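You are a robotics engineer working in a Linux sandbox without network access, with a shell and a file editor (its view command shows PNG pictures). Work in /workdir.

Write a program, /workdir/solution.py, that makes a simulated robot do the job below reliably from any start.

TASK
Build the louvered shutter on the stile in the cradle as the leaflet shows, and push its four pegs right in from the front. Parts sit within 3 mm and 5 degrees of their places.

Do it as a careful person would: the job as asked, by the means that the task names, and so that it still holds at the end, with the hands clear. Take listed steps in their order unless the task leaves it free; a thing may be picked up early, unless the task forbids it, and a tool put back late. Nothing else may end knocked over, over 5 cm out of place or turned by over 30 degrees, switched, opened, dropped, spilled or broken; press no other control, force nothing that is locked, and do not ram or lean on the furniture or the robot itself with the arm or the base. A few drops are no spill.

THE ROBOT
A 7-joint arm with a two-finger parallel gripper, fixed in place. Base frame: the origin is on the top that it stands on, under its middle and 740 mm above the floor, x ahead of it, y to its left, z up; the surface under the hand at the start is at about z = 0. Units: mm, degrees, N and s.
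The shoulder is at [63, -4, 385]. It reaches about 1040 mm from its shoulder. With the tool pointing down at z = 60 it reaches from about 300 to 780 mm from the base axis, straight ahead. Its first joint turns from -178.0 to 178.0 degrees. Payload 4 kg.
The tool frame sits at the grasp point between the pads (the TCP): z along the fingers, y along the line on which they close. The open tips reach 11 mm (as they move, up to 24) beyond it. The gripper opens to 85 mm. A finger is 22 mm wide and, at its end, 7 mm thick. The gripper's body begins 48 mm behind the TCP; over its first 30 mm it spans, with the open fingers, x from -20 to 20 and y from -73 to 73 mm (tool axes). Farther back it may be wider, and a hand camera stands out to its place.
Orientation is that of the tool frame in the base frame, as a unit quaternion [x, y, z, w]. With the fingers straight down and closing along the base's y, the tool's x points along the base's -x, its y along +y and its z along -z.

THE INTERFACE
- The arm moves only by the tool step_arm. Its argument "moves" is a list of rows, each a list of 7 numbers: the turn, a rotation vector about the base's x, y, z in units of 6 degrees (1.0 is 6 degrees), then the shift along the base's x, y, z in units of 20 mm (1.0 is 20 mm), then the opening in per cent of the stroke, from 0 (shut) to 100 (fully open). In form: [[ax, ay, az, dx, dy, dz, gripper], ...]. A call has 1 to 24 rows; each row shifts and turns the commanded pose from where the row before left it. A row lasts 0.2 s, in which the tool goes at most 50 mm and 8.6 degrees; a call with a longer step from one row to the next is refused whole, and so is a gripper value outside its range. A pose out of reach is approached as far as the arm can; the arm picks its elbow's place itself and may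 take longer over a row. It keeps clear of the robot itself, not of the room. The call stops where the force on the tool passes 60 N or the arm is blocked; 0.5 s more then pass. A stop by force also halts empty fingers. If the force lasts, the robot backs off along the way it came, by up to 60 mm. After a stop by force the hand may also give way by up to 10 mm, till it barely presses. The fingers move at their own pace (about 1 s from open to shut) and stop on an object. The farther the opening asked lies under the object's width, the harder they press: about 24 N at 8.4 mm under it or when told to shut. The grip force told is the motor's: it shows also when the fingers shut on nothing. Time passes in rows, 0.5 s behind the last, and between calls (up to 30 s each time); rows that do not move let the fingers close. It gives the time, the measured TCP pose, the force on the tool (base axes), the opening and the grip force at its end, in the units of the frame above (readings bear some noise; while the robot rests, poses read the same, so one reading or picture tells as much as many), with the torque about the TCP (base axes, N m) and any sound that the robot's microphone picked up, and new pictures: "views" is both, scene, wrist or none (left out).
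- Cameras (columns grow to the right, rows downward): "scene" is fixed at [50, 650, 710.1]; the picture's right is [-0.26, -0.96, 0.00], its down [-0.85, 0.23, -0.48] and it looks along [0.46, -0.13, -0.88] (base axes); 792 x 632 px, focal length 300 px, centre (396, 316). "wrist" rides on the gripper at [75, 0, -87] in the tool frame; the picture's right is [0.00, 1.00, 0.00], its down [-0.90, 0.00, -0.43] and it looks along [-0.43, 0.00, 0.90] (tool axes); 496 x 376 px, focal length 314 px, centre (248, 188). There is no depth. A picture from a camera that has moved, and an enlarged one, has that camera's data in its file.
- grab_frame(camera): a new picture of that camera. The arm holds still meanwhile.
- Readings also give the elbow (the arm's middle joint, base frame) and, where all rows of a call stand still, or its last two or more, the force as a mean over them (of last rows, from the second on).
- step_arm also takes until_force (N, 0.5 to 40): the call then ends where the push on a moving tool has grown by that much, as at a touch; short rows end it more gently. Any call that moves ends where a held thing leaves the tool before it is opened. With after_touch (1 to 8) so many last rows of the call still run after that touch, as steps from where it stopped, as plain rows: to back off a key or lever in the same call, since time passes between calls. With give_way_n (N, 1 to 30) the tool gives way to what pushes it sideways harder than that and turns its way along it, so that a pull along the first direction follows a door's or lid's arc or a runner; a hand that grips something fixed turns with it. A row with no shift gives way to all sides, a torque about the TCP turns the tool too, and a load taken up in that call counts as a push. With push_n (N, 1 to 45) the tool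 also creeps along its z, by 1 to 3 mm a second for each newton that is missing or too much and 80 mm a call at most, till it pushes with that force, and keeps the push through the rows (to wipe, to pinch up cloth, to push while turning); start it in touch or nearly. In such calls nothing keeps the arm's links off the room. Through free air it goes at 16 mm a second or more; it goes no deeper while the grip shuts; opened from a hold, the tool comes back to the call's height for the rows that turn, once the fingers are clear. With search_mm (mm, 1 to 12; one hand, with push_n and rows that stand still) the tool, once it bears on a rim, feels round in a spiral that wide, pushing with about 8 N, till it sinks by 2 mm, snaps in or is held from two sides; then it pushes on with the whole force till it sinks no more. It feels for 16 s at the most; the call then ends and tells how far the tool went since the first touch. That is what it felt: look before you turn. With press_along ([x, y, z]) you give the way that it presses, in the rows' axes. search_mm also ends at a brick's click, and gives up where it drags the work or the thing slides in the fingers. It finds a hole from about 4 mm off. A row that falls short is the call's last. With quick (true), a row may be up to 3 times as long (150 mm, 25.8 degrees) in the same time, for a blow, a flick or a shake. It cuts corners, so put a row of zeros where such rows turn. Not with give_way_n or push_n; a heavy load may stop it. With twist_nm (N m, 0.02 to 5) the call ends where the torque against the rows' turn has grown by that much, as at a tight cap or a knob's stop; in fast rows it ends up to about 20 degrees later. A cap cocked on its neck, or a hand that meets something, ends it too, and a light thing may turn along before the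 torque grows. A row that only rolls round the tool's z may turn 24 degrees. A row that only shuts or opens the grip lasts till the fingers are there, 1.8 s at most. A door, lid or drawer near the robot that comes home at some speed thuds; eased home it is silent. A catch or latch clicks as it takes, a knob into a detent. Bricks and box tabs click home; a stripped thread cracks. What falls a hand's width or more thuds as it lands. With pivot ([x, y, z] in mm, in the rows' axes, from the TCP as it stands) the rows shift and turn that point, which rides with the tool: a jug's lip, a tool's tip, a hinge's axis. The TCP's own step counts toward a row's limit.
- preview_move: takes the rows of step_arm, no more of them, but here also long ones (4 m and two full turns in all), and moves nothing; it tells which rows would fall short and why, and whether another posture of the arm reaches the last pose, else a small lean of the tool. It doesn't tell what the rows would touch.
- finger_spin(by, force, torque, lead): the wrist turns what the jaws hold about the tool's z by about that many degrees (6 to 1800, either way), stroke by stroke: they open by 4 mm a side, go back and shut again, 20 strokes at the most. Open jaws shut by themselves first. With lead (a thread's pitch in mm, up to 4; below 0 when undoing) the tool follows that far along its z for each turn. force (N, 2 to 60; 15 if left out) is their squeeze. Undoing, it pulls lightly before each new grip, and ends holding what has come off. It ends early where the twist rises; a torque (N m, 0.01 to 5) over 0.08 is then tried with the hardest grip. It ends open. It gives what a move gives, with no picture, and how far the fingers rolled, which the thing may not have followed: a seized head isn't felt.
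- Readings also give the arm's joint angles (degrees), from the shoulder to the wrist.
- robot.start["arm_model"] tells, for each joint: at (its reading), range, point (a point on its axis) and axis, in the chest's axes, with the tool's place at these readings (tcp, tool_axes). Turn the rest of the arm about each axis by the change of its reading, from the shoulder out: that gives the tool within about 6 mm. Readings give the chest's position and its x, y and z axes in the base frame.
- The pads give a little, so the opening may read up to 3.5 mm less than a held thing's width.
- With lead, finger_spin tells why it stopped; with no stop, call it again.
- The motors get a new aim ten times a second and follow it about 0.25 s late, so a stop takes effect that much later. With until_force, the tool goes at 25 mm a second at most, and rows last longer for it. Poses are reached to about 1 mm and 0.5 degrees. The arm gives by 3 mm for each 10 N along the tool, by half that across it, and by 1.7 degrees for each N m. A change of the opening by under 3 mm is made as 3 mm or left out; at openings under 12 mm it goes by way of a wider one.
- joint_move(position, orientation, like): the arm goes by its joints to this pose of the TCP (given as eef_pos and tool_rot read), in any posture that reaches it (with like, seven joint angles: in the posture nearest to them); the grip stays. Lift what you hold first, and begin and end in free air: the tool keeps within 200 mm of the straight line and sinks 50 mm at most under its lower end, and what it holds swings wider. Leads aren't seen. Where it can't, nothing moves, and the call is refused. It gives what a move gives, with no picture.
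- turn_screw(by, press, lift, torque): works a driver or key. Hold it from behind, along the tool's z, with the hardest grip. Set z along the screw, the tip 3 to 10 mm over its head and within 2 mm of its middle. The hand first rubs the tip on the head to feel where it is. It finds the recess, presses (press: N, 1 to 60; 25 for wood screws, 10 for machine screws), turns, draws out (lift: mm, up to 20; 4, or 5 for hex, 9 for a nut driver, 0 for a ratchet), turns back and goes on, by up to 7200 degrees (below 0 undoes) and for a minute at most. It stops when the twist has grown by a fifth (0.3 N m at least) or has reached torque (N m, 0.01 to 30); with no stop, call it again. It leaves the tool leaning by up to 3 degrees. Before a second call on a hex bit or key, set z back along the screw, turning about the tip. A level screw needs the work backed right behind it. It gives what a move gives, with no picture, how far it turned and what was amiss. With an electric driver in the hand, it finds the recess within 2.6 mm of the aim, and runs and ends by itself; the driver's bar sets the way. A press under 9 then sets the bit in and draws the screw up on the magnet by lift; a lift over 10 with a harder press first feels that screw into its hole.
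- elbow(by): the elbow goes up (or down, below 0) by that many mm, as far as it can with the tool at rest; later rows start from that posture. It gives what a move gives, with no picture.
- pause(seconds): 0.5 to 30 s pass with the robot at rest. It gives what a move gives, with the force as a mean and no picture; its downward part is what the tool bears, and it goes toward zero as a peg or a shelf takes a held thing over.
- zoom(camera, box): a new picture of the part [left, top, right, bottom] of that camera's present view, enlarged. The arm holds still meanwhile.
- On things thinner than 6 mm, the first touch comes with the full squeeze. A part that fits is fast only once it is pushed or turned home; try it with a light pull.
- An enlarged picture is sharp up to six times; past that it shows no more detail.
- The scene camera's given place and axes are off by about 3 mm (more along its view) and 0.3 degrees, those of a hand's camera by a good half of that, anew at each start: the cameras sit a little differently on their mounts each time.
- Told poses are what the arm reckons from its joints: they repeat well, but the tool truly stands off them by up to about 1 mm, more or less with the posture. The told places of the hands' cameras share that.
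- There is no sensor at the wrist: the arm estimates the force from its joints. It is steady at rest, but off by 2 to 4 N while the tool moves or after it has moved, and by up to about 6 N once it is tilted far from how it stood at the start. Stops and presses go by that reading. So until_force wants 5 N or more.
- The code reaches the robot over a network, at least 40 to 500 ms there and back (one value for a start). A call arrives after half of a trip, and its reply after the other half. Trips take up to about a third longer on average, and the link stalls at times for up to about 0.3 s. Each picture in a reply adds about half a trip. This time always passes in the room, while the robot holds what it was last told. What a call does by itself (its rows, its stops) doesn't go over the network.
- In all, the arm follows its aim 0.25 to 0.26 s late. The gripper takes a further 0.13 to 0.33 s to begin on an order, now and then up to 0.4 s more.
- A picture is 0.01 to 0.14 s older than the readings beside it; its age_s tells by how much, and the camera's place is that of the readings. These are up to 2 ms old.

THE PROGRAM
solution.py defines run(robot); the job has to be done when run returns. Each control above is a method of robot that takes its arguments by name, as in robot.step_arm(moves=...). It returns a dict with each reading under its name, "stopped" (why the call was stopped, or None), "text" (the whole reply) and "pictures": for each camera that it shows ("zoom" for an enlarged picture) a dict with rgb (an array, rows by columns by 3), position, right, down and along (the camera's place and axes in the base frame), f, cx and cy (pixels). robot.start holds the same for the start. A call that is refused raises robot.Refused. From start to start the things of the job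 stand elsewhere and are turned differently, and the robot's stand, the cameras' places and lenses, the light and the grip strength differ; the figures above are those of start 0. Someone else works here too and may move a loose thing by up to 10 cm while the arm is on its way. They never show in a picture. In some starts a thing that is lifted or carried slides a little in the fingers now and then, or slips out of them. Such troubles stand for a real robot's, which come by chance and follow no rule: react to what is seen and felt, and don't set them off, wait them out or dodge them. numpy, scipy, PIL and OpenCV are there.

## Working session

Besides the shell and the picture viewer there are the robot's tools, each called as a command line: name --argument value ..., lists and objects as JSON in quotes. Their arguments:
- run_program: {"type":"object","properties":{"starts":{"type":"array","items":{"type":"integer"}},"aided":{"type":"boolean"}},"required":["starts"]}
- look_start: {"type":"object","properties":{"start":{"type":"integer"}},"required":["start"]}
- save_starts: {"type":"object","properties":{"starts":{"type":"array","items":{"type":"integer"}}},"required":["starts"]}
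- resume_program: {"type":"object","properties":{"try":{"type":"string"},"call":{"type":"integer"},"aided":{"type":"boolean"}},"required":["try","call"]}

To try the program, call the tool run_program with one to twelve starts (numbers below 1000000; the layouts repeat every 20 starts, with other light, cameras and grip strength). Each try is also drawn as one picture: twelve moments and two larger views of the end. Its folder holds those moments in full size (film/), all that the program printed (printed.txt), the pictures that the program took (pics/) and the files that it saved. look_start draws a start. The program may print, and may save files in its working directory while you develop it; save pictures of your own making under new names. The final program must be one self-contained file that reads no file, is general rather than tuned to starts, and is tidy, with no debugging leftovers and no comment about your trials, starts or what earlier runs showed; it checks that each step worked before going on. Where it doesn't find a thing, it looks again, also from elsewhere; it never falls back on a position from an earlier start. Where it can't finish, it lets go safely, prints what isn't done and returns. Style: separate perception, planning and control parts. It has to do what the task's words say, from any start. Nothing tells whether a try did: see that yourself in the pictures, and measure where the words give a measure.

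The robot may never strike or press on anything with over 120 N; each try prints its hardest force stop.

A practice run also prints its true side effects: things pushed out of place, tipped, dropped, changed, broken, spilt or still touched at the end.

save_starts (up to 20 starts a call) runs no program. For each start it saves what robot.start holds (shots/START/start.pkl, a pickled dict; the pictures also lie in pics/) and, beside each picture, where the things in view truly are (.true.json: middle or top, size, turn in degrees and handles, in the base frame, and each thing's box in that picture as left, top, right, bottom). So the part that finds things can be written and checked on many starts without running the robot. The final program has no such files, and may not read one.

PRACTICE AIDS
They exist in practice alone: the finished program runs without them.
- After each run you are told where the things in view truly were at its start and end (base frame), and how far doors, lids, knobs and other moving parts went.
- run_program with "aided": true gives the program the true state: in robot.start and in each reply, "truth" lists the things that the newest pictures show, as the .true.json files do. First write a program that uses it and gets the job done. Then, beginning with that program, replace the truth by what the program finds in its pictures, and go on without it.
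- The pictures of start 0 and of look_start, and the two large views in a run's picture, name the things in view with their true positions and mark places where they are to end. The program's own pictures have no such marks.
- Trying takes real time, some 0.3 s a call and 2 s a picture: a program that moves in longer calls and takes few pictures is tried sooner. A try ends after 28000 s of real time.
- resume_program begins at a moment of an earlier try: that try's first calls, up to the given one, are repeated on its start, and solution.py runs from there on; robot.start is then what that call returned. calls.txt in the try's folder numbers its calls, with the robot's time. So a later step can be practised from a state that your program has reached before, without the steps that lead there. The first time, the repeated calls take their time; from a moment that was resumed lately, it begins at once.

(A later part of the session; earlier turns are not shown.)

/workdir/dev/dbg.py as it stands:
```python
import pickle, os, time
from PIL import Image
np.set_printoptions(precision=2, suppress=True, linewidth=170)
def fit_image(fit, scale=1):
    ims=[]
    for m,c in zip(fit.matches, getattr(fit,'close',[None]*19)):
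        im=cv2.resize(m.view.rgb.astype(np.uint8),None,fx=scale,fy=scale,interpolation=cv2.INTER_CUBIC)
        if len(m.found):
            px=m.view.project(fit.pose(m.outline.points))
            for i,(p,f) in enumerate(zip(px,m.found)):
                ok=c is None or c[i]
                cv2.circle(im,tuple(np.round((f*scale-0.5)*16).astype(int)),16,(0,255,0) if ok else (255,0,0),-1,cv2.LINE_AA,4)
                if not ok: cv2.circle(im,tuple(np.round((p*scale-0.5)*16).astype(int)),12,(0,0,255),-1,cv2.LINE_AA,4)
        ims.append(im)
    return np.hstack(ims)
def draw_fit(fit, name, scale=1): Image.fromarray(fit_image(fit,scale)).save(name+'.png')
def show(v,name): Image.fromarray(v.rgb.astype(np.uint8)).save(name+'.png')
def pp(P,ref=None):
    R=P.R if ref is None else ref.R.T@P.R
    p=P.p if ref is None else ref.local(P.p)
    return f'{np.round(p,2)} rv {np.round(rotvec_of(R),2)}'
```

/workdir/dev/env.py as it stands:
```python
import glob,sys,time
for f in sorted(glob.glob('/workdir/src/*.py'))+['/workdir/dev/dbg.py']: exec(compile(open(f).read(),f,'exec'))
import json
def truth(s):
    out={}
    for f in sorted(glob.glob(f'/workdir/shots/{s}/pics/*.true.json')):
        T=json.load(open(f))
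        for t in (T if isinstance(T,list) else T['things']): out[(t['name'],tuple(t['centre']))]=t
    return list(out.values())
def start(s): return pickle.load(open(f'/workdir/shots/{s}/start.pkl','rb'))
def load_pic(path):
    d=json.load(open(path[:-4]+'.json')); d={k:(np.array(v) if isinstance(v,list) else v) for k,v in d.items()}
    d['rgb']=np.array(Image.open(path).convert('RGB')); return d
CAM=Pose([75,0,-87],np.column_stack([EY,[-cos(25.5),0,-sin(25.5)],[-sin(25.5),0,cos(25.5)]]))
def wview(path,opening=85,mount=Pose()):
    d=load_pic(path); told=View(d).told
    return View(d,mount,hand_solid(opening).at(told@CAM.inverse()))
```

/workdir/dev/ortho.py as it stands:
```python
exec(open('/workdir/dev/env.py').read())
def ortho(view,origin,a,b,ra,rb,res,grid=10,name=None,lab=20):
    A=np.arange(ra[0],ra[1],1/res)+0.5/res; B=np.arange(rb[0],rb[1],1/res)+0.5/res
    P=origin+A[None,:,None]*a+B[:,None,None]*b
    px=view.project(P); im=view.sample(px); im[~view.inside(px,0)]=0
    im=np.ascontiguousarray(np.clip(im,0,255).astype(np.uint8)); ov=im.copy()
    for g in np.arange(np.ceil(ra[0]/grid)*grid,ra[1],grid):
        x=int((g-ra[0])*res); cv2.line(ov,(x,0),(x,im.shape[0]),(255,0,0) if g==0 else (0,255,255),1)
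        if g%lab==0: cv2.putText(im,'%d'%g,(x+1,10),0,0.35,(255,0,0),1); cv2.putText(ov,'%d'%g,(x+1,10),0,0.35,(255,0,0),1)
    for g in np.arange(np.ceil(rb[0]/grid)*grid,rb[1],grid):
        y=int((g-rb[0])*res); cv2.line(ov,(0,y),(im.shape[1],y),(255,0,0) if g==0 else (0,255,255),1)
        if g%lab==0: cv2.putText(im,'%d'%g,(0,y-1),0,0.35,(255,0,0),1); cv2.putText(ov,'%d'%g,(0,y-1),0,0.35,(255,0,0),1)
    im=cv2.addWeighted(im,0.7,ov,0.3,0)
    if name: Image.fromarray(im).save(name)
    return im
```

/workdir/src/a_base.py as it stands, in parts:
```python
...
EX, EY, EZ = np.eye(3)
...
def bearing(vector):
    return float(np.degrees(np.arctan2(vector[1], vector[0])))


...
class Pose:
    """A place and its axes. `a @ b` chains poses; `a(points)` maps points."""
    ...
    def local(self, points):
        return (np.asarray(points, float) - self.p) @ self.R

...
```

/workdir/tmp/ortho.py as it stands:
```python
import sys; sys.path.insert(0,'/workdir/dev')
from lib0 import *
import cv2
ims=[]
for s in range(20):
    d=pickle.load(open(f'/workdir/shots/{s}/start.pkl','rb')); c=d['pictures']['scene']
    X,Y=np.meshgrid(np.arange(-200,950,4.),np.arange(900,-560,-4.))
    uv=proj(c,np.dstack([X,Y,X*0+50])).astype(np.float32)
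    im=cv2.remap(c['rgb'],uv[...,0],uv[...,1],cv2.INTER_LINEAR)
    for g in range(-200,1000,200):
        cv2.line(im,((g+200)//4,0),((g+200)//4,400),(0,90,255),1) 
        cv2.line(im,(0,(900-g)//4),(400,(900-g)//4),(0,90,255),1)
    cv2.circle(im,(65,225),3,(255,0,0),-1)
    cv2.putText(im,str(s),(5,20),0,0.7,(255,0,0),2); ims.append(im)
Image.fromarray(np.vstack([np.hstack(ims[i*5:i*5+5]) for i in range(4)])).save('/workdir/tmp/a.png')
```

```bash
cd /workdir; cat >> dev/env.py <<'EOF'
def survey(s):
    d=sorted(glob.glob(f'/workdir/runs/01[345]_start{s}'))[-1]
    mp,mR,sp,sR,T=pickle.load(open(d+'/log.pkl','rb')); m=Pose(mp,mR)
    return [wview(f,mount=m) for f in sorted(glob.glob(d+'/pics/*wrist.png'))[1:]],Pose(sp,sR),T+[t for t in truth(s) if 'slat' in t['name']]
EOF
cat > tmp/t.py <<'EOF'
exec(open('/workdir/dev/ortho.py').read())
for s in range(20):
    V,st,T=survey(s); L=[t for t in T if 'leaf' in t['name']]
    print(s,len(V),[(st.local(t['centre'])[:2].round(0),t['size'],round(t['yaw']-bearing(st.x)),t['tilt'],t['foot_top_z']) for t in L],'pegs',[st.local(t['centre'])[:2].round(0).astype(int).tolist() for t in T if 'peg' in t['name']])
print(set(t['name'] for s in range(20) for t in survey(s)[2]))
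V,st,T=survey(10)
a=ortho(V[5],st.p*[1,1,0]+EZ*18,st.x,-st.y,(-240,240),(-60,60),3.5,lab=20)
V2,st2,T=survey(4)
b=ortho(V[5],st.p*[1,1,0]+EZ*40,st.x,-st.y,(-240,240),(-60,60),3.5,lab=20)
c=ortho(V[2],st.p*[1,1,0]+EZ*12,st.x,-st.y,(0,480),(90,210),3.5,lab=20)
Image.fromarray(np.vstack([a,b,c])).save('tmp/o.png')
EOF
python3 tmp/t.py
```

```text
0 8 [] pegs [[267, -14], [340, 10], [428, 27]]
1 8 [] pegs [[272, -30], [340, 39], [357, -25]]
2 8 [] pegs [[257, 45], [259, -42], [316, 81]]
3 8 [] pegs [[279, 6], [305, 110], [380, 88]]
4 8 [] pegs [[173, 88], [233, -25], [371, 79], [509, 61]]
5 8 [] pegs [[196, 103], [241, 114], [265, 2]]
6 8 [] pegs [[263, 70], [327, 84], [314, 21]]
7 8 [] pegs [[263, 11], [329, 23], [397, 20]]
8 8 [] pegs [[277, 8], [332, 15], [422, 28]]
9 8 [] pegs [[139, 100], [239, -8], [286, 50], [447, 3]]
10 8 [] pegs [[232, 99], [325, 39], [371, 100]]
11 8 [] pegs [[251, -7], [352, 6], [410, 15], [492, 77]]
12 8 [] pegs [[169, 89], [226, -27], [291, 63]]
13 8 [] pegs [[228, 58], [283, 66], [425, 67]]
14 8 [] pegs [[246, 29], [261, 87], [397, 35]]
15 8 [] pegs [[239, 4], [308, 3], [357, -2]]
16 8 [] pegs [[239, 18], [238, -41], [386, 0]]
17 8 [] pegs [[272, 68], [326, -3], [252, -28]]
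18 8 [] pegs [[269, 36], [238, 131], [335, 59]]
19 8 [] pegs [[286, 10], [212, 100], [369, 27]]
{'louver slat', 'upper shutter stile', 'lower shutter stile', 'square walnut peg', 'tenoned shutter rail'}Traceback (most recent call last):
  File "/workdir/tmp/t.py", line 7, in <module>
    a=ortho(V[5],st.p*[1,1,0]+EZ*18,st.x,-st.y,(-240,240),(-60,60),3.5,lab=20)
  File "<string>", line 5, in ortho
TypeError: View.sample() missing 1 required positional argument: 'pixels'
```

View /workdir/tmp/o.png

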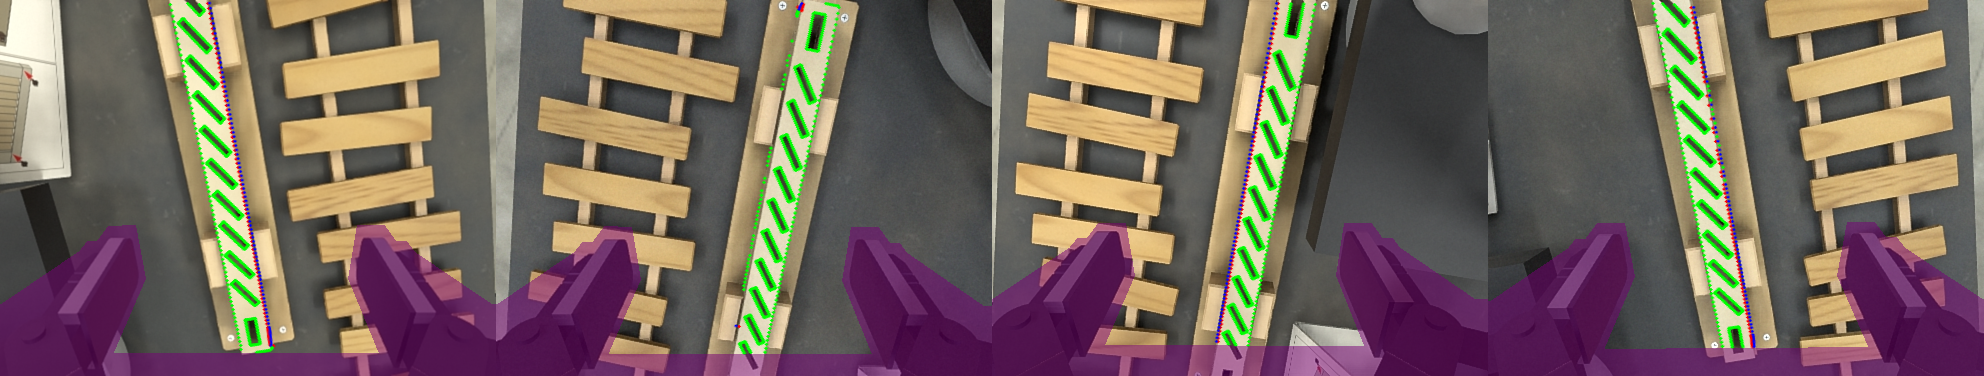

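```bash
cd /workdir; ls; ls src dev; wc -l src/* dev/*; cat src/a_base.py src/b_parts.py
```

```text
dev
pics
runs
shots
solution.py
src
start0
tmp
dev:
build.sh
dbg.py
env.py
exp1.py
exp2.py
exp3.py
kin0.py
lib0.py
mont.py
ortho.py
rect.py

src:
a_base.py
b_parts.py
c_view.py
k_kin.py
m_arm.py
  214 src/a_base.py
  142 src/b_parts.py
  233 src/c_view.py
  216 src/k_kin.py
   82 src/m_arm.py
    5 dev/build.sh
   21 dev/dbg.py
   21 dev/env.py
   50 dev/exp1.py
   22 dev/exp2.py
   25 dev/exp3.py
   40 dev/kin0.py
   52 dev/lib0.py
   12 dev/mont.py
   15 dev/ortho.py
   25 dev/rect.py
 1175 total
"""Builds a louvered shutter on the cradled stile and pins it with four pegs.

Lengths are in mm and angles in degrees, in the robot's base frame unless a
name says otherwise. The file has four parts: geometry, perception, planning
and control; the job itself comes last.
"""
import functools
import itertools

import cv2
import numpy as np
from scipy.optimize import least_squares
from scipy.spatial import ConvexHull
from scipy.spatial.transform import Rotation

# =============================================================================
# Geometry
# =============================================================================

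EX, EY, EZ = np.eye(3)


def unit(vector):
    vector = np.asarray(vector, float)
    return vector / np.linalg.norm(vector, axis=-1, keepdims=True)


def sin(angle):
    return np.sin(np.radians(angle))


def cos(angle):
    return np.cos(np.radians(angle))


def heading(angle):
    """The level unit vector at this bearing."""
    return np.array([cos(angle), sin(angle), 0.0])


def bearing(vector):
    return float(np.degrees(np.arctan2(vector[1], vector[0])))


def angle_between(first, second):
    return float(np.degrees(np.arccos(np.clip(unit(first) @ unit(second), -1, 1))))


def turn(rotvec):
    """The rotation matrix of a rotation vector."""
    return Rotation.from_rotvec(np.asarray(rotvec, float), degrees=True).as_matrix()


def rotvec_of(matrix):
    return Rotation.from_matrix(matrix).as_rotvec(degrees=True)


def axes_from(z_axis, y_hint):
    """Right-handed axes, as columns, with this z and a y nearest to the hint."""
    z_axis = unit(z_axis)
    y_axis = unit(y_hint - z_axis * (z_axis @ y_hint))
    return np.column_stack([np.cross(y_axis, z_axis), y_axis, z_axis])


class Pose:
    """A place and its axes. `a @ b` chains poses; `a(points)` maps points."""

    def __init__(self, position=(0, 0, 0), axes=None):
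        self.p = np.array(position, float)
        self.R = np.eye(3) if axes is None else np.array(axes, float)

    x = property(lambda self: self.R[:, 0])
    y = property(lambda self: self.R[:, 1])
    z = property(lambda self: self.R[:, 2])

    def __call__(self, points):
        return np.asarray(points, float) @ self.R.T + self.p

    def __matmul__(self, other):
        return Pose(self(other.p), self.R @ other.R)

    def inverse(self):
        return Pose(-self.p @ self.R, self.R.T)

    def local(self, points):
        return (np.asarray(points, float) - self.p) @ self.R

    def shifted(self, shift):
        return Pose(self.p + shift, self.R)

    def turned(self, rotvec, about=None):
        """This pose turned about a point, by default its own origin."""
        about = self.p if about is None else about
        rotation = turn(rotvec)
        return Pose(about + rotation @ (self.p - about), rotation @ self.R)

    def nudged(self, change):
        """This pose after a shift and a turn (six numbers) in its own axes."""
        return self @ Pose(change[:3], turn(change[3:]))

    def toward(self, other, share):
        return Pose(self.p + share * (other.p - self.p),
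                    turn(share * rotvec_of(other.R @ self.R.T)) @ self.R)


class Solid:
    """A union of boxes, each with its middle, half sizes and axes."""

    def __init__(self, centres=(), halves=(), axes=()):
        self.centres, self.halves = np.reshape(centres, (-1, 3)), np.reshape(halves, (-1, 3))
        self.axes = np.reshape(axes, (-1, 3, 3))

    @staticmethod
    def box(xs, ys, zs):
        spans = np.array([xs, ys, zs], float)
        return Solid(spans.mean(axis=1), np.ptp(spans, axis=1) / 2, np.eye(3))

    def __add__(self, other):
        return Solid(np.vstack([self.centres, other.centres]), np.vstack([self.halves, other.halves]),
                     np.concatenate([self.axes, other.axes]))

    def at(self, pose):
        return Solid(pose(self.centres), self.halves, pose.R @ self.axes)

    def grown(self, margin):
        return Solid(self.centres, self.halves + margin, self.axes)

    def near(self, point, radius):
        keep = self._distances(point[None])[:, 0] < radius
        return Solid(self.centres[keep], self.halves[keep], self.axes[keep])

    def _local(self, points):
        return (points[None] - self.centres[:, None]) @ self.axes

    def _distances(self, points):
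        beyond = np.abs(self._local(points)) - self.halves[:, None]
        outside = np.maximum(beyond, 0)
        return np.sqrt(np.einsum("ijk,ijk->ij", outside, outside)) + np.minimum(beyond.max(axis=2), 0)

    def distance(self, points):
        """How far each point lies outside the solid; below zero if inside."""
        return self._distances(points).min(axis=0, initial=1e3)

    def hides(self, eye, points):
        """Whether the solid stands between the eye and each point."""
        start = self._local(eye[None])
        run = self._local(points) - start
        run[np.abs(run) < 1e-9] = 1e-9
        first, second = (-self.halves[:, None] - start) / run, (self.halves[:, None] - start) / run
        enters, leaves = np.minimum(first, second).max(axis=2), np.maximum(first, second).min(axis=2)
        return np.any((enters < leaves) & (enters < 1) & (leaves > 0), axis=0)

    def corners(self):
        signs = np.array(list(itertools.product((-1, 1), repeat=3)))
        return self.centres[:, None] + (signs * self.halves[:, None]) @ self.axes.transpose(0, 2, 1)

    def skin(self, spacing):
        """Points all over the surface."""
        clouds = []
        for centre, half, axes in zip(self.centres, self.halves, self.axes):
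            ticks = [np.linspace(-1, 1, int(np.ceil(2 * h / spacing)) + 1) for h in half]
            grid = np.stack(np.meshgrid(*ticks), axis=-1).reshape(-1, 3)
            clouds.append(centre + (grid[np.abs(grid).max(axis=1) == 1] * half) @ axes.T)
        return np.vstack(clouds)


class Outline:
    """Sample points along the edges of a part that can show in a picture, in its own frame.

    Each point has its edge's direction, the way out of the part, and the normals of the
    two faces that meet there. It shows where the first face is seen and the second is not.
    """

    def __init__(self, rows=()):
        self.rows = np.reshape(rows, (-1, 16))
        self.points, self.along, self.outward, self.seen, self.unseen = np.split(self.rows[:, :15], 5, axis=1)
        self.rim = self.rows[:, 15] > 0

    def __add__(self, other):
        return Outline(np.vstack([self.rows, other.rows]))

    def where(self, keep):
        return Outline(self.rows[keep])

    @staticmethod
    def edge(start, end, outward, seen, unseen, rim=False):
        length = np.linalg.norm(end - start)
        along = (end - start) / length
        steps = np.linspace(1.0, length - 1.0, int(np.clip(length / 1.5, 3, 12 + length / 5)))
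        return Outline([[*(start + step * along), *along, *outward, *seen, *unseen, rim] for step in steps])

    @staticmethod
    def bar(*sections, bevel=0.0):
        """The silhouette of a convex bar along x, from sections (x, half width, half height)."""
        corners = np.array([[x, y * (width - a), z * (height - b)] for x, width, height in sections
                            for y in (-1, 1) for z in (-1, 1) for a, b in {(bevel, 0), (0, bevel)}], float)
        hull, outline = ConvexHull(corners), Outline()
        for face, neighbours in enumerate(hull.neighbors):
            for other in neighbours:
                seen, unseen = hull.equations[[face, other], :3]
                start, end = corners[np.intersect1d(hull.simplices[face], hull.simplices[other])]
                if seen @ unseen < 0.999 and np.linalg.norm(end - start) > 3:
                    outline += Outline.edge(start, end, unit(seen + unseen), seen, unseen)
        return outline

    @staticmethod
    def hole(centre, half_a, half_b):
        """The rim of a rectangular hole in a face whose normal is half_a x half_b."""
        normal, outline = unit(np.cross(half_a, half_b)), Outline()
        for out, side in ((half_a, half_b), (-half_a, half_b), (half_b, half_a), (-half_b, half_a)):
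            outline += Outline.edge(centre + out - side, centre + out + side, unit(-out), normal, -normal, True)
        return outline


# -----------------------------------------------------------------------------
# The hand, in the tool frame, and the robot's stand, in the base frame.

def tip_reach(opening):
    """How far the fingertips reach beyond the TCP; they move on arcs."""
    return np.sqrt(57.15 ** 2 - (opening / 2 - 5.5) ** 2) - 32.65


def strut(start, end, half_x, half_y):
    """A box that runs between two (y, z) points of the tool's middle plane."""
    start, end = np.array([0, *start], float), np.array([0, *end], float)
    axes = axes_from(end - start, np.cross(end - start, EX))
    return Solid((start + end) / 2, [half_x, half_y, np.linalg.norm(end - start) / 2], axes)


def finger_solids(opening):
    """The two fingers' ends, and their links."""
    gap, tip = opening / 2, tip_reach(opening)
    end = Solid.box((-11, 11), (gap, gap + 7), (tip - 37.5, tip))
    end += Solid.box((-7.5, 7.5), (gap + 6, gap + 13.5), (tip - 40, tip - 5))
    links = strut((gap + 8, tip - 9), (gap + 26, tip - 52), 7.5, 5)
    links += Solid.box((-14, 14), (gap, gap + 31), (tip - 60, tip - 41))
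    links += strut((gap + 25, tip - 54), (53 + opening / 6, -84), 17, 7)
    links += strut((gap + 7, tip - 47), (13, -75), 19, 6)
    opposite = Pose(axes=turn(180 * EZ))
    return end + end.at(opposite), links + links.at(opposite)


PALM = (Solid.box((-20, 20), (-60, 60), (-95, -70)) + Solid.box((-20, 20), (-25, 25), (-70, -48))
        + Solid.box((-38, 38), (-22, 22), (-170, -88)) + Solid.box((-25, 25), (-42, 42), (-170, -80))
        + Solid.box((-57, -30), (-18, 18), (-125, -83)) + Solid.box((30, 78), (-46, 46), (-172, -135)))
CAMERA_PLACE = np.array([75.0, 0.0, -87.0])
HAND_CAMERA = Solid.box((-13, 13), (-13, 13), (-26, 1)).at(Pose(CAMERA_PLACE, turn(-25.5 * EY)))
STAND = (Solid.box((-90, 120), (-130, 190), (78, 100)) + Solid.box((-100, 100), (-100, 100), (0, 80))
         + Solid.box((12, 108), (-48, 48), (100, 440)) + Solid.box((-85, -25), (110, 190), (100, 900)))


def hand_solid(opening):
    return sum(finger_solids(opening), Solid())


@functools.lru_cache(maxsize=None)
def hand_skin(opening):
    ends, links = finger_solids(opening)
    return np.vstack([ends.skin(5.0), links.skin(10.0), (PALM + HAND_CAMERA).skin(20.0)])


# -----------------------------------------------------------------------------
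# The parts. Each has its origin in its middle (a peg: in the middle of its head),
# x along it (a peg: toward its tip), and z up as it lies on the table.

SLOT_X, SLOT_ANGLE, SLOT_DEPTH = (np.arange(10) - 4.5) * 29.0, 35.0, 12.0
MORTISE_X, PEG_HOLE_DEPTH = np.array([-172.0, 172.0]), 17.0


class Kind:
    """A kind of part: its shape, its colour, and the patches by which it is told from above.

    `face` and `around` are rectangles (x0, x1, y0, y1) that do and don't have its colour;
    `level` is the height at which they are looked for, `rest` that of its origin.
    """

    def __init__(self, name, solid, outline, colour, level, rest, face, around, reversible=True):
        self.name, self.solid, self.outline, self.colour = name, solid, outline, colour
        self.level, self.rest, self.face, self.around, self.reversible = level, rest, face, around, reversible
        self.half = solid.halves[0]
        self.skin = solid.skin(8.0)


def centred(half_x, half_y, half_z):
    return Solid.box((-half_x, half_x), (-half_y, half_y), (-half_z, half_z))


def margins(x0, x1, half_y, gap=2.0, width=5.0):
    """Four strips round a rectangle."""
    return [(x0, x1, half_y + gap, half_y + gap + width), (x0, x1, -half_y - gap - width, -half_y - gap),
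            (x0 - gap - width, x0 - gap, -half_y, half_y), (x1 + gap, x1 + gap + width, -half_y, half_y)]


def stile_outline(up):
    """A stile with its slots facing up (1) or down (-1)."""
    outline = Outline.bar((-195, 15, 18), (195, 15, 18), bevel=0.8)
    if up > 0:
        outline = outline.where(outline.points[:, 2] > 5)
    for x in MORTISE_X:
        for side in (-1, 1):
            centre = np.array([x, 15 * side, up * (18 - PEG_HOLE_DEPTH)])
            outline += Outline.hole(centre, 3.6 * side * EZ, 3.6 * EX)
    return outline


def slotted_face():
    outline = Outline()
    for x in SLOT_X:
        outline += Outline.hole(np.array([x, 0, 18]), 16.35 * heading(SLOT_ANGLE), 3.3 * heading(SLOT_ANGLE + 90))
    for x in MORTISE_X:
        outline += Outline.hole(np.array([x, 0, 18]), 14.35 * EX, 5.3 * EY)
    return outline


def slot_patches():
    """Small squares that lie within the slots and mortises."""
    spots = [x * EX + step * heading(SLOT_ANGLE) for x in SLOT_X for step in np.linspace(-13, 13, 7)]
    spots += [(x + step) * EX for x in MORTISE_X for step in np.linspace(-11, 11, 12)]
    return [(x - 1.8, x + 1.8, y - 1.8, y + 1.8) for x, y, _ in spots]


def rail_outline():
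    outline = Outline.bar((-62, 22.5, 15), (62, 22.5, 15), bevel=0.8)
    outline += Outline.bar((-89, 12.5, 3.5), (-87.5, 14, 5), (87.5, 14, 5), (89, 12.5, 3.5))
    for x in (-62 - PEG_HOLE_DEPTH, 62 + PEG_HOLE_DEPTH):
        for side in (-1, 1):
            outline += Outline.hole(np.array([x, 0, 5 * side]), 3.8 * side * EX, 3.8 * EY)
    return outline


LOWER_STILE = Kind("lower stile", centred(195, 15, 18), stile_outline(1) + slotted_face(), "bright", 54, 36,
                   [(-194, 194, -14, 14)], slot_patches())
UPPER_STILE = Kind("upper stile", centred(195, 15, 18), stile_outline(-1), "cream", 28, 18,
                   [(-193, 193, -12, 12)], margins(-195, 195, 15, gap=7))
RAIL = Kind("rail", centred(62, 22.5, 15) + centred(89, 14, 5), rail_outline(), "cream", 22, 15,
            [(-60, 60, -20, 20), (62, 86, -12, 12), (-86, -62, -12, 12)], margins(-89, 89, 22.5, gap=6))
SLAT = Kind("slat", centred(73.5, 16, 3),
            Outline.bar((-73.5, 14.5, 1.5), (-72, 16, 3), (72, 16, 3), (73.5, 14.5, 1.5)), "yellow", 15, 15,
            [(-72, 72, -15, 15)], margins(-73.5, 73.5, 16))
PEG = Kind("peg", centred(8, 8, 8) + Solid.box((0, 38), (-3.25, 3.25), (-3.25, 3.25)),
           Outline.bar((-8, 8, 8), (8, 8, 8)) + Outline.bar((0, 3.25, 3.25), (38, 3.25, 3.25)), "brown", 9, 8,
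           [(-7, 7, -7, 7), (9, 37, -2.5, 2.5)],
           margins(-8, 38, 8, gap=4) + [(14, 38, 6, 11), (14, 38, -11, -6)], reversible=False)


class Part:
    """A part of some kind at a pose."""

    def __init__(self, kind, pose):
        self.kind, self.pose = kind, pose

    @property
    def solid(self):
        return self.kind.solid.at(self.pose)
```

```bash
cd /workdir; cat src/c_view.py
```

```text
# =============================================================================
# Perception
# =============================================================================

CHANNELS = np.array([[1 / 3, 1 / 3, 1 / 3], [0.8, 0.0, -0.8], [1.0, -1.0, 0.0]], np.float32)


class View:
    """A picture with its camera, corrected by the camera's measured mounting error."""

    def __init__(self, picture, mount=Pose(), hand=Solid()):
        self.rgb = np.asarray(picture["rgb"], np.float32)
        self.channels = self.rgb @ CHANNELS.T
        self.told = Pose(picture["position"], axes_from(picture["along"], np.asarray(picture["down"])))
        self.camera = self.told @ mount
        self.f = picture["f"]
        self.centre = np.array([picture["cx"], picture["cy"]])
        self.size = np.array(self.rgb.shape[1::-1])
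        self.clear = self.free_of(hand.grown(1.5))

    def project(self, points, camera=None):
        local = (camera or self.camera).local(points)
        return self.centre + self.f * local[..., :2] / np.maximum(local[..., 2:], 1.0)

    def inside(self, pixels, margin=2.0):
        return np.all((pixels > margin) & (pixels < self.size - margin), axis=-1)

    def free_of(self, solid):
        """A map of the picture that is 0 where the solid shows and 1 elsewhere."""
        free = np.ones(self.rgb.shape[:2], np.uint8)
        for corners in solid.corners():
            if self.camera.local(corners)[:, 2].min() > 5:
                cv2.fillConvexPoly(free, cv2.convexHull(self.project(corners).astype(np.int32)), 0)
        return free.astype(np.float32)

    @staticmethod
    def sample(image, pixels):
        """Values of the picture, or of a map of its size, at a 2-D array of pixels."""
        grid = np.asarray(pixels, np.float32) - 0.5
        return cv2.remap(image, grid[..., 0], grid[..., 1], cv2.INTER_LINEAR, borderMode=cv2.BORDER_REPLICATE)

    def shows(self, points, obstacles=Solid()):
        """Whether each point lies in the picture, hidden by neither the hand nor the obstacles."""
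        pixels = self.project(points)
        clear = self.sample(self.clear, pixels[None])[0] > 0.99
        return self.inside(pixels, 3) & clear & ~obstacles.grown(-0.9).hides(self.camera.p, points)


class EdgeMatches:
    """Where the edges of a part, expected at a pose, really lie in a view.

    `lighter` says that the part is lighter than what lies behind it; holes are always darker.
    """

    MIN_CONTRAST = 4.0
    BLEED = 0.36  # Pixels by which the lighter side of a strong edge spreads into the darker.

    def __init__(self, view, kind, pose, reach, obstacles, lighter):
        outline = kind.outline
        sight = unit(pose.local(view.camera.p) - outline.points)
        outline = outline.where((np.sum(sight * outline.seen, axis=1) > 0.25 * outline.rim)
                                & (np.sum(sight * outline.unseen, axis=1) <= 0))
        outline = outline.where(view.shows(pose(outline.points), obstacles + kind.solid.at(pose)))
        self.view, self.outline, self.expected = view, outline, len(outline.points)
        self.found, self.across, self.scale = np.empty((0, 2)), np.empty((0, 2)), np.empty(0)
        if self.expected:
            self._search(pose, reach, outline.rim | lighter)

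    def _search(self, pose, reach, darker_outside):
        view, outline = self.view, self.outline
        points = pose(outline.points)
        pixels = view.project(points)
        along = unit(view.project(points + outline.along @ pose.R.T) - pixels)
        across = along[:, ::-1] * [1, -1]
        outward = view.project(points + outline.outward @ pose.R.T) - pixels
        across *= np.where(np.sum(across * outward, axis=1) < 0, -1, 1)[:, None]
        scale = view.f / view.camera.local(points)[:, 2]
        span = max(1.5, reach * np.median(scale))
        offsets = np.arange(-np.ceil(span) - 2, np.ceil(span) + 2.1, 0.5)
        line = pixels[:, None] + offsets[None, :, None] * across[:, None]
        width = np.clip(0.6 * np.median(scale), 0.7, 4.0)
        profile = np.mean([view.sample(view.channels, line + k * width * along[:, None])
                           for k in (-1, -0.5, 0, 0.5, 1)], axis=0)
        slope = cv2.GaussianBlur(np.gradient(profile, 0.5, axis=1), (7, 1), 1.2)
        strength = np.linalg.norm(slope, axis=2)
        usable = (slope[..., 0] * darker_outside[:, None] <= 0) & view.inside(line, 1)
        score = np.where(usable & (view.sample(view.clear, line) > 0.5), strength, 0.0)
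        peaks = np.zeros_like(score, bool)
        peaks[:, 2:-2] = (strength[:, 2:-2] >= strength[:, 1:-3]) & (strength[:, 2:-2] > strength[:, 3:-1])
        merit = np.where(peaks, np.sqrt(score) * np.exp(-0.5 * (offsets / span) ** 2), 0.0)
        best = np.clip(merit.argmax(axis=1), 1, len(offsets) - 2)
        rows = np.arange(len(best))
        before, top, after = (strength[rows, best + k] for k in (-1, 0, 1))
        shift = np.clip(0.5 * (before - after) / np.minimum(before - 2 * top + after, -1e-6), -1, 1)
        good = (merit[rows, best] > 0) & (top > self.MIN_CONTRAST)
        inner, outer = (profile[rows, np.clip(best + k, 0, len(offsets) - 1), 0] + 1 for k in (-4, 4))
        bleed = self.BLEED * np.tanh(np.log(inner / outer))
        self.found = (pixels + (offsets[best] + 0.5 * shift - bleed)[:, None] * across)[good]
        self.outline, self.across, self.scale = outline.where(good), across[good], scale[good]

    def misses(self, pose, camera=None):
        """How far, in pixels, each edge point at this pose lies from its match."""
        pixels = self.view.project(pose(self.outline.points), camera)
        return np.sum((pixels - self.found) * self.across, axis=1)


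def robust(misses, worth=60):
    """Residuals that discount outliers and together count as no more than `worth` readings."""
    return np.sign(misses) * np.sqrt(np.log1p(misses ** 2) * min(1.0, worth / len(misses)))


class Fit:
    """A part's pose, refined from a guess until its outline lies on the pictures' edges.

    `freedom` gives, for the part's three shifts and three turns, how far the guess may be
    off; zero holds that coordinate. `support` is the share of the visible outline that
    ends up on an edge, and `count` the number of points that do.
    """

    def __init__(self, views, kind, guess, freedom, reaches=(4.0, 2.0, 0.8), obstacles=Solid(), lighter=False):
        freedom = np.asarray(freedom, float)
        free, change = freedom > 0, np.zeros(6)
        self.pose, self.support, self.count = guess, 0.0, 0
        for reach in reaches:
            self.matches = [EdgeMatches(view, kind, self.pose, reach, obstacles, lighter) for view in views]
            if sum(len(m.found) for m in self.matches) < 8:
                return
            noise = np.concatenate([np.maximum(0.4, 0.15 * reach * m.scale) for m in self.matches])

            def residuals(values):
                change[free] = values
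                pose = guess.nudged(change)
                misses = np.concatenate([m.misses(pose) for m in self.matches])
                return np.concatenate([robust(misses / noise), values / freedom[free]])

            change[free] = least_squares(residuals, change[free], x_scale=freedom[free], max_nfev=20, ftol=1e-4).x
            self.pose = guess.nudged(change)
        self.close = [np.abs(m.misses(self.pose)) < np.maximum(0.9, 0.3 * m.scale) for m in self.matches]
        self.count = int(sum(close.sum() for close in self.close))
        self.support = self.count / max(1, sum(m.expected for m in self.matches))


def calibrate(views, stile):
    """The hand camera's mounting error and the lower stile's pose, from several views of it."""
    fits = [Fit([view], LOWER_STILE, stile, (5, 5, 5, 0.5, 0.5, 1), lighter=True) for view in views]
    matches = [fit.matches[0] for fit in fits if fit.support > 0.5]
    doubt = np.array([2, 2, 2, 0.2, 0.2, 0.2, 10, 10, 0.5, 0.05, 0.05, 2])

    def residuals(values):
        mount, pose = Pose().nudged(values[:6]), stile.nudged(values[6:])
        return np.concatenate([values / doubt]
                              + [robust(m.misses(pose, m.view.told @ mount) / 1.5) for m in matches])

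    values = least_squares(residuals, np.zeros(12), x_scale=doubt).x
    return Pose().nudged(values[:6]), stile.nudged(values[6:])


# -----------------------------------------------------------------------------
# Finding parts from above.

def ramp(values, low, high):
    return np.clip((values - low) / (high - low), 0, 1)


def colour_map(rgb, colour, table):
    """How well each pixel, from 0 to 1, has the named colour, judged against the table's."""
    relative = (cv2.GaussianBlur(rgb, (3, 3), 0.6) + 1) / table.astype(np.float32)
    total = relative.sum(axis=2)
    light = np.log(total / 3)
    warm, red = ((relative[..., 0] - relative[..., channel]) / total for channel in (2, 1))
    if colour == "bright":
        return ramp(light, 0.0, 1.0)
    if colour == "cream":
        return ramp(light, 0.2, 0.5) * ramp(warm, 0.17, 0.12)
    if colour == "white":
        return ramp(light, 0.3, 0.6) * ramp(warm, 0.08, 0.05)
    if colour == "yellow":
        return ramp(light, 0.0, 0.3) * ramp(warm, 0.1, 0.17)
    if colour == "brown":
        return ramp(light, 0.65, 0.4) * ramp(red, 0.025, 0.06)
    return ramp(light, 0.4, 0.25) * ramp(warm, 0.08, 0.05)


def table_colour(view):
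    """The commonest dark grey in a view of the table."""
    pixels = view.rgb[view.clear > 0]
    light = pixels.mean(axis=1)
    grey = np.ptp(pixels, axis=1) < 0.3 * light
    return np.median(pixels[grey & (light < 1.25 * np.percentile(light[grey], 30))], axis=0)


class Plan:
    """A map, seen from above, of where the views show a colour at some height."""

    def __init__(self, views, colour, table, level, centre, radius, cell, obstacles=Solid()):
        ticks = np.arange(-radius, radius, cell)
        self.cell = cell
        self.points = np.stack(np.meshgrid(centre[0] + ticks, centre[1] + ticks, [level]), axis=-1)[:, :, 0]
        total, weight = np.zeros((2, len(ticks), len(ticks)), np.float32)
        for view in views:
            pixels = view.project(self.points)
            steep = unit(view.camera.p - self.points)[..., 2] ** 4
            share = view.inside(pixels) * view.sample(view.clear * view.free_of(obstacles), pixels) * steep
            total += share * view.sample(colour_map(view.rgb, colour, table), pixels)
            weight += share
        self.seen = (weight > 0.01).astype(np.float32)
        self.value = total / np.maximum(weight, 0.01) * self.seen

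    def _kernel(self, patches, angle, size):
        ticks = (np.arange(2 * size + 1) - size) * self.cell
        x = ticks[None] * cos(angle) + ticks[:, None] * sin(angle)
        y = ticks[:, None] * cos(angle) - ticks[None] * sin(angle)
        kernel = np.zeros(x.shape, np.float32)
        for x0, x1, y0, y1 in patches:
            cover = ramp(np.minimum(np.minimum(x - x0, x1 - x), np.minimum(y - y0, y1 - y)) / self.cell, -0.5, 0.5)
            kernel += cover / cover.sum() / len(patches)
        return kernel

    def candidates(self, kind, least, most=20):
        """Poses at which the map looks like a part of this kind, best first."""
        extent = np.abs(kind.face + kind.around).max()
        size = int(1.2 * extent / self.cell) + 1
        best, angles = np.zeros((2, *self.value.shape), np.float32)
        for angle in np.arange(0, 180 if kind.reversible else 360, np.degrees(2 * self.cell / extent)):
            face, around = self._kernel(kind.face, angle, size), self._kernel(kind.around, angle, size)
            score = cv2.filter2D(self.value - 0.5 * self.seen, -1, face - around, borderType=cv2.BORDER_CONSTANT)
            angles[score > best] = angle
            best = np.maximum(best, score)
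        peaks = np.argwhere((best > least) & (best == cv2.dilate(best, np.ones((9, 9)))))
        peaks = sorted(map(tuple, peaks), key=lambda peak: -best[peak])[:most]
        return [(Pose([*self.points[peak][:2], kind.rest], turn(angles[peak] * EZ)), best[peak]) for peak in peaks]
```

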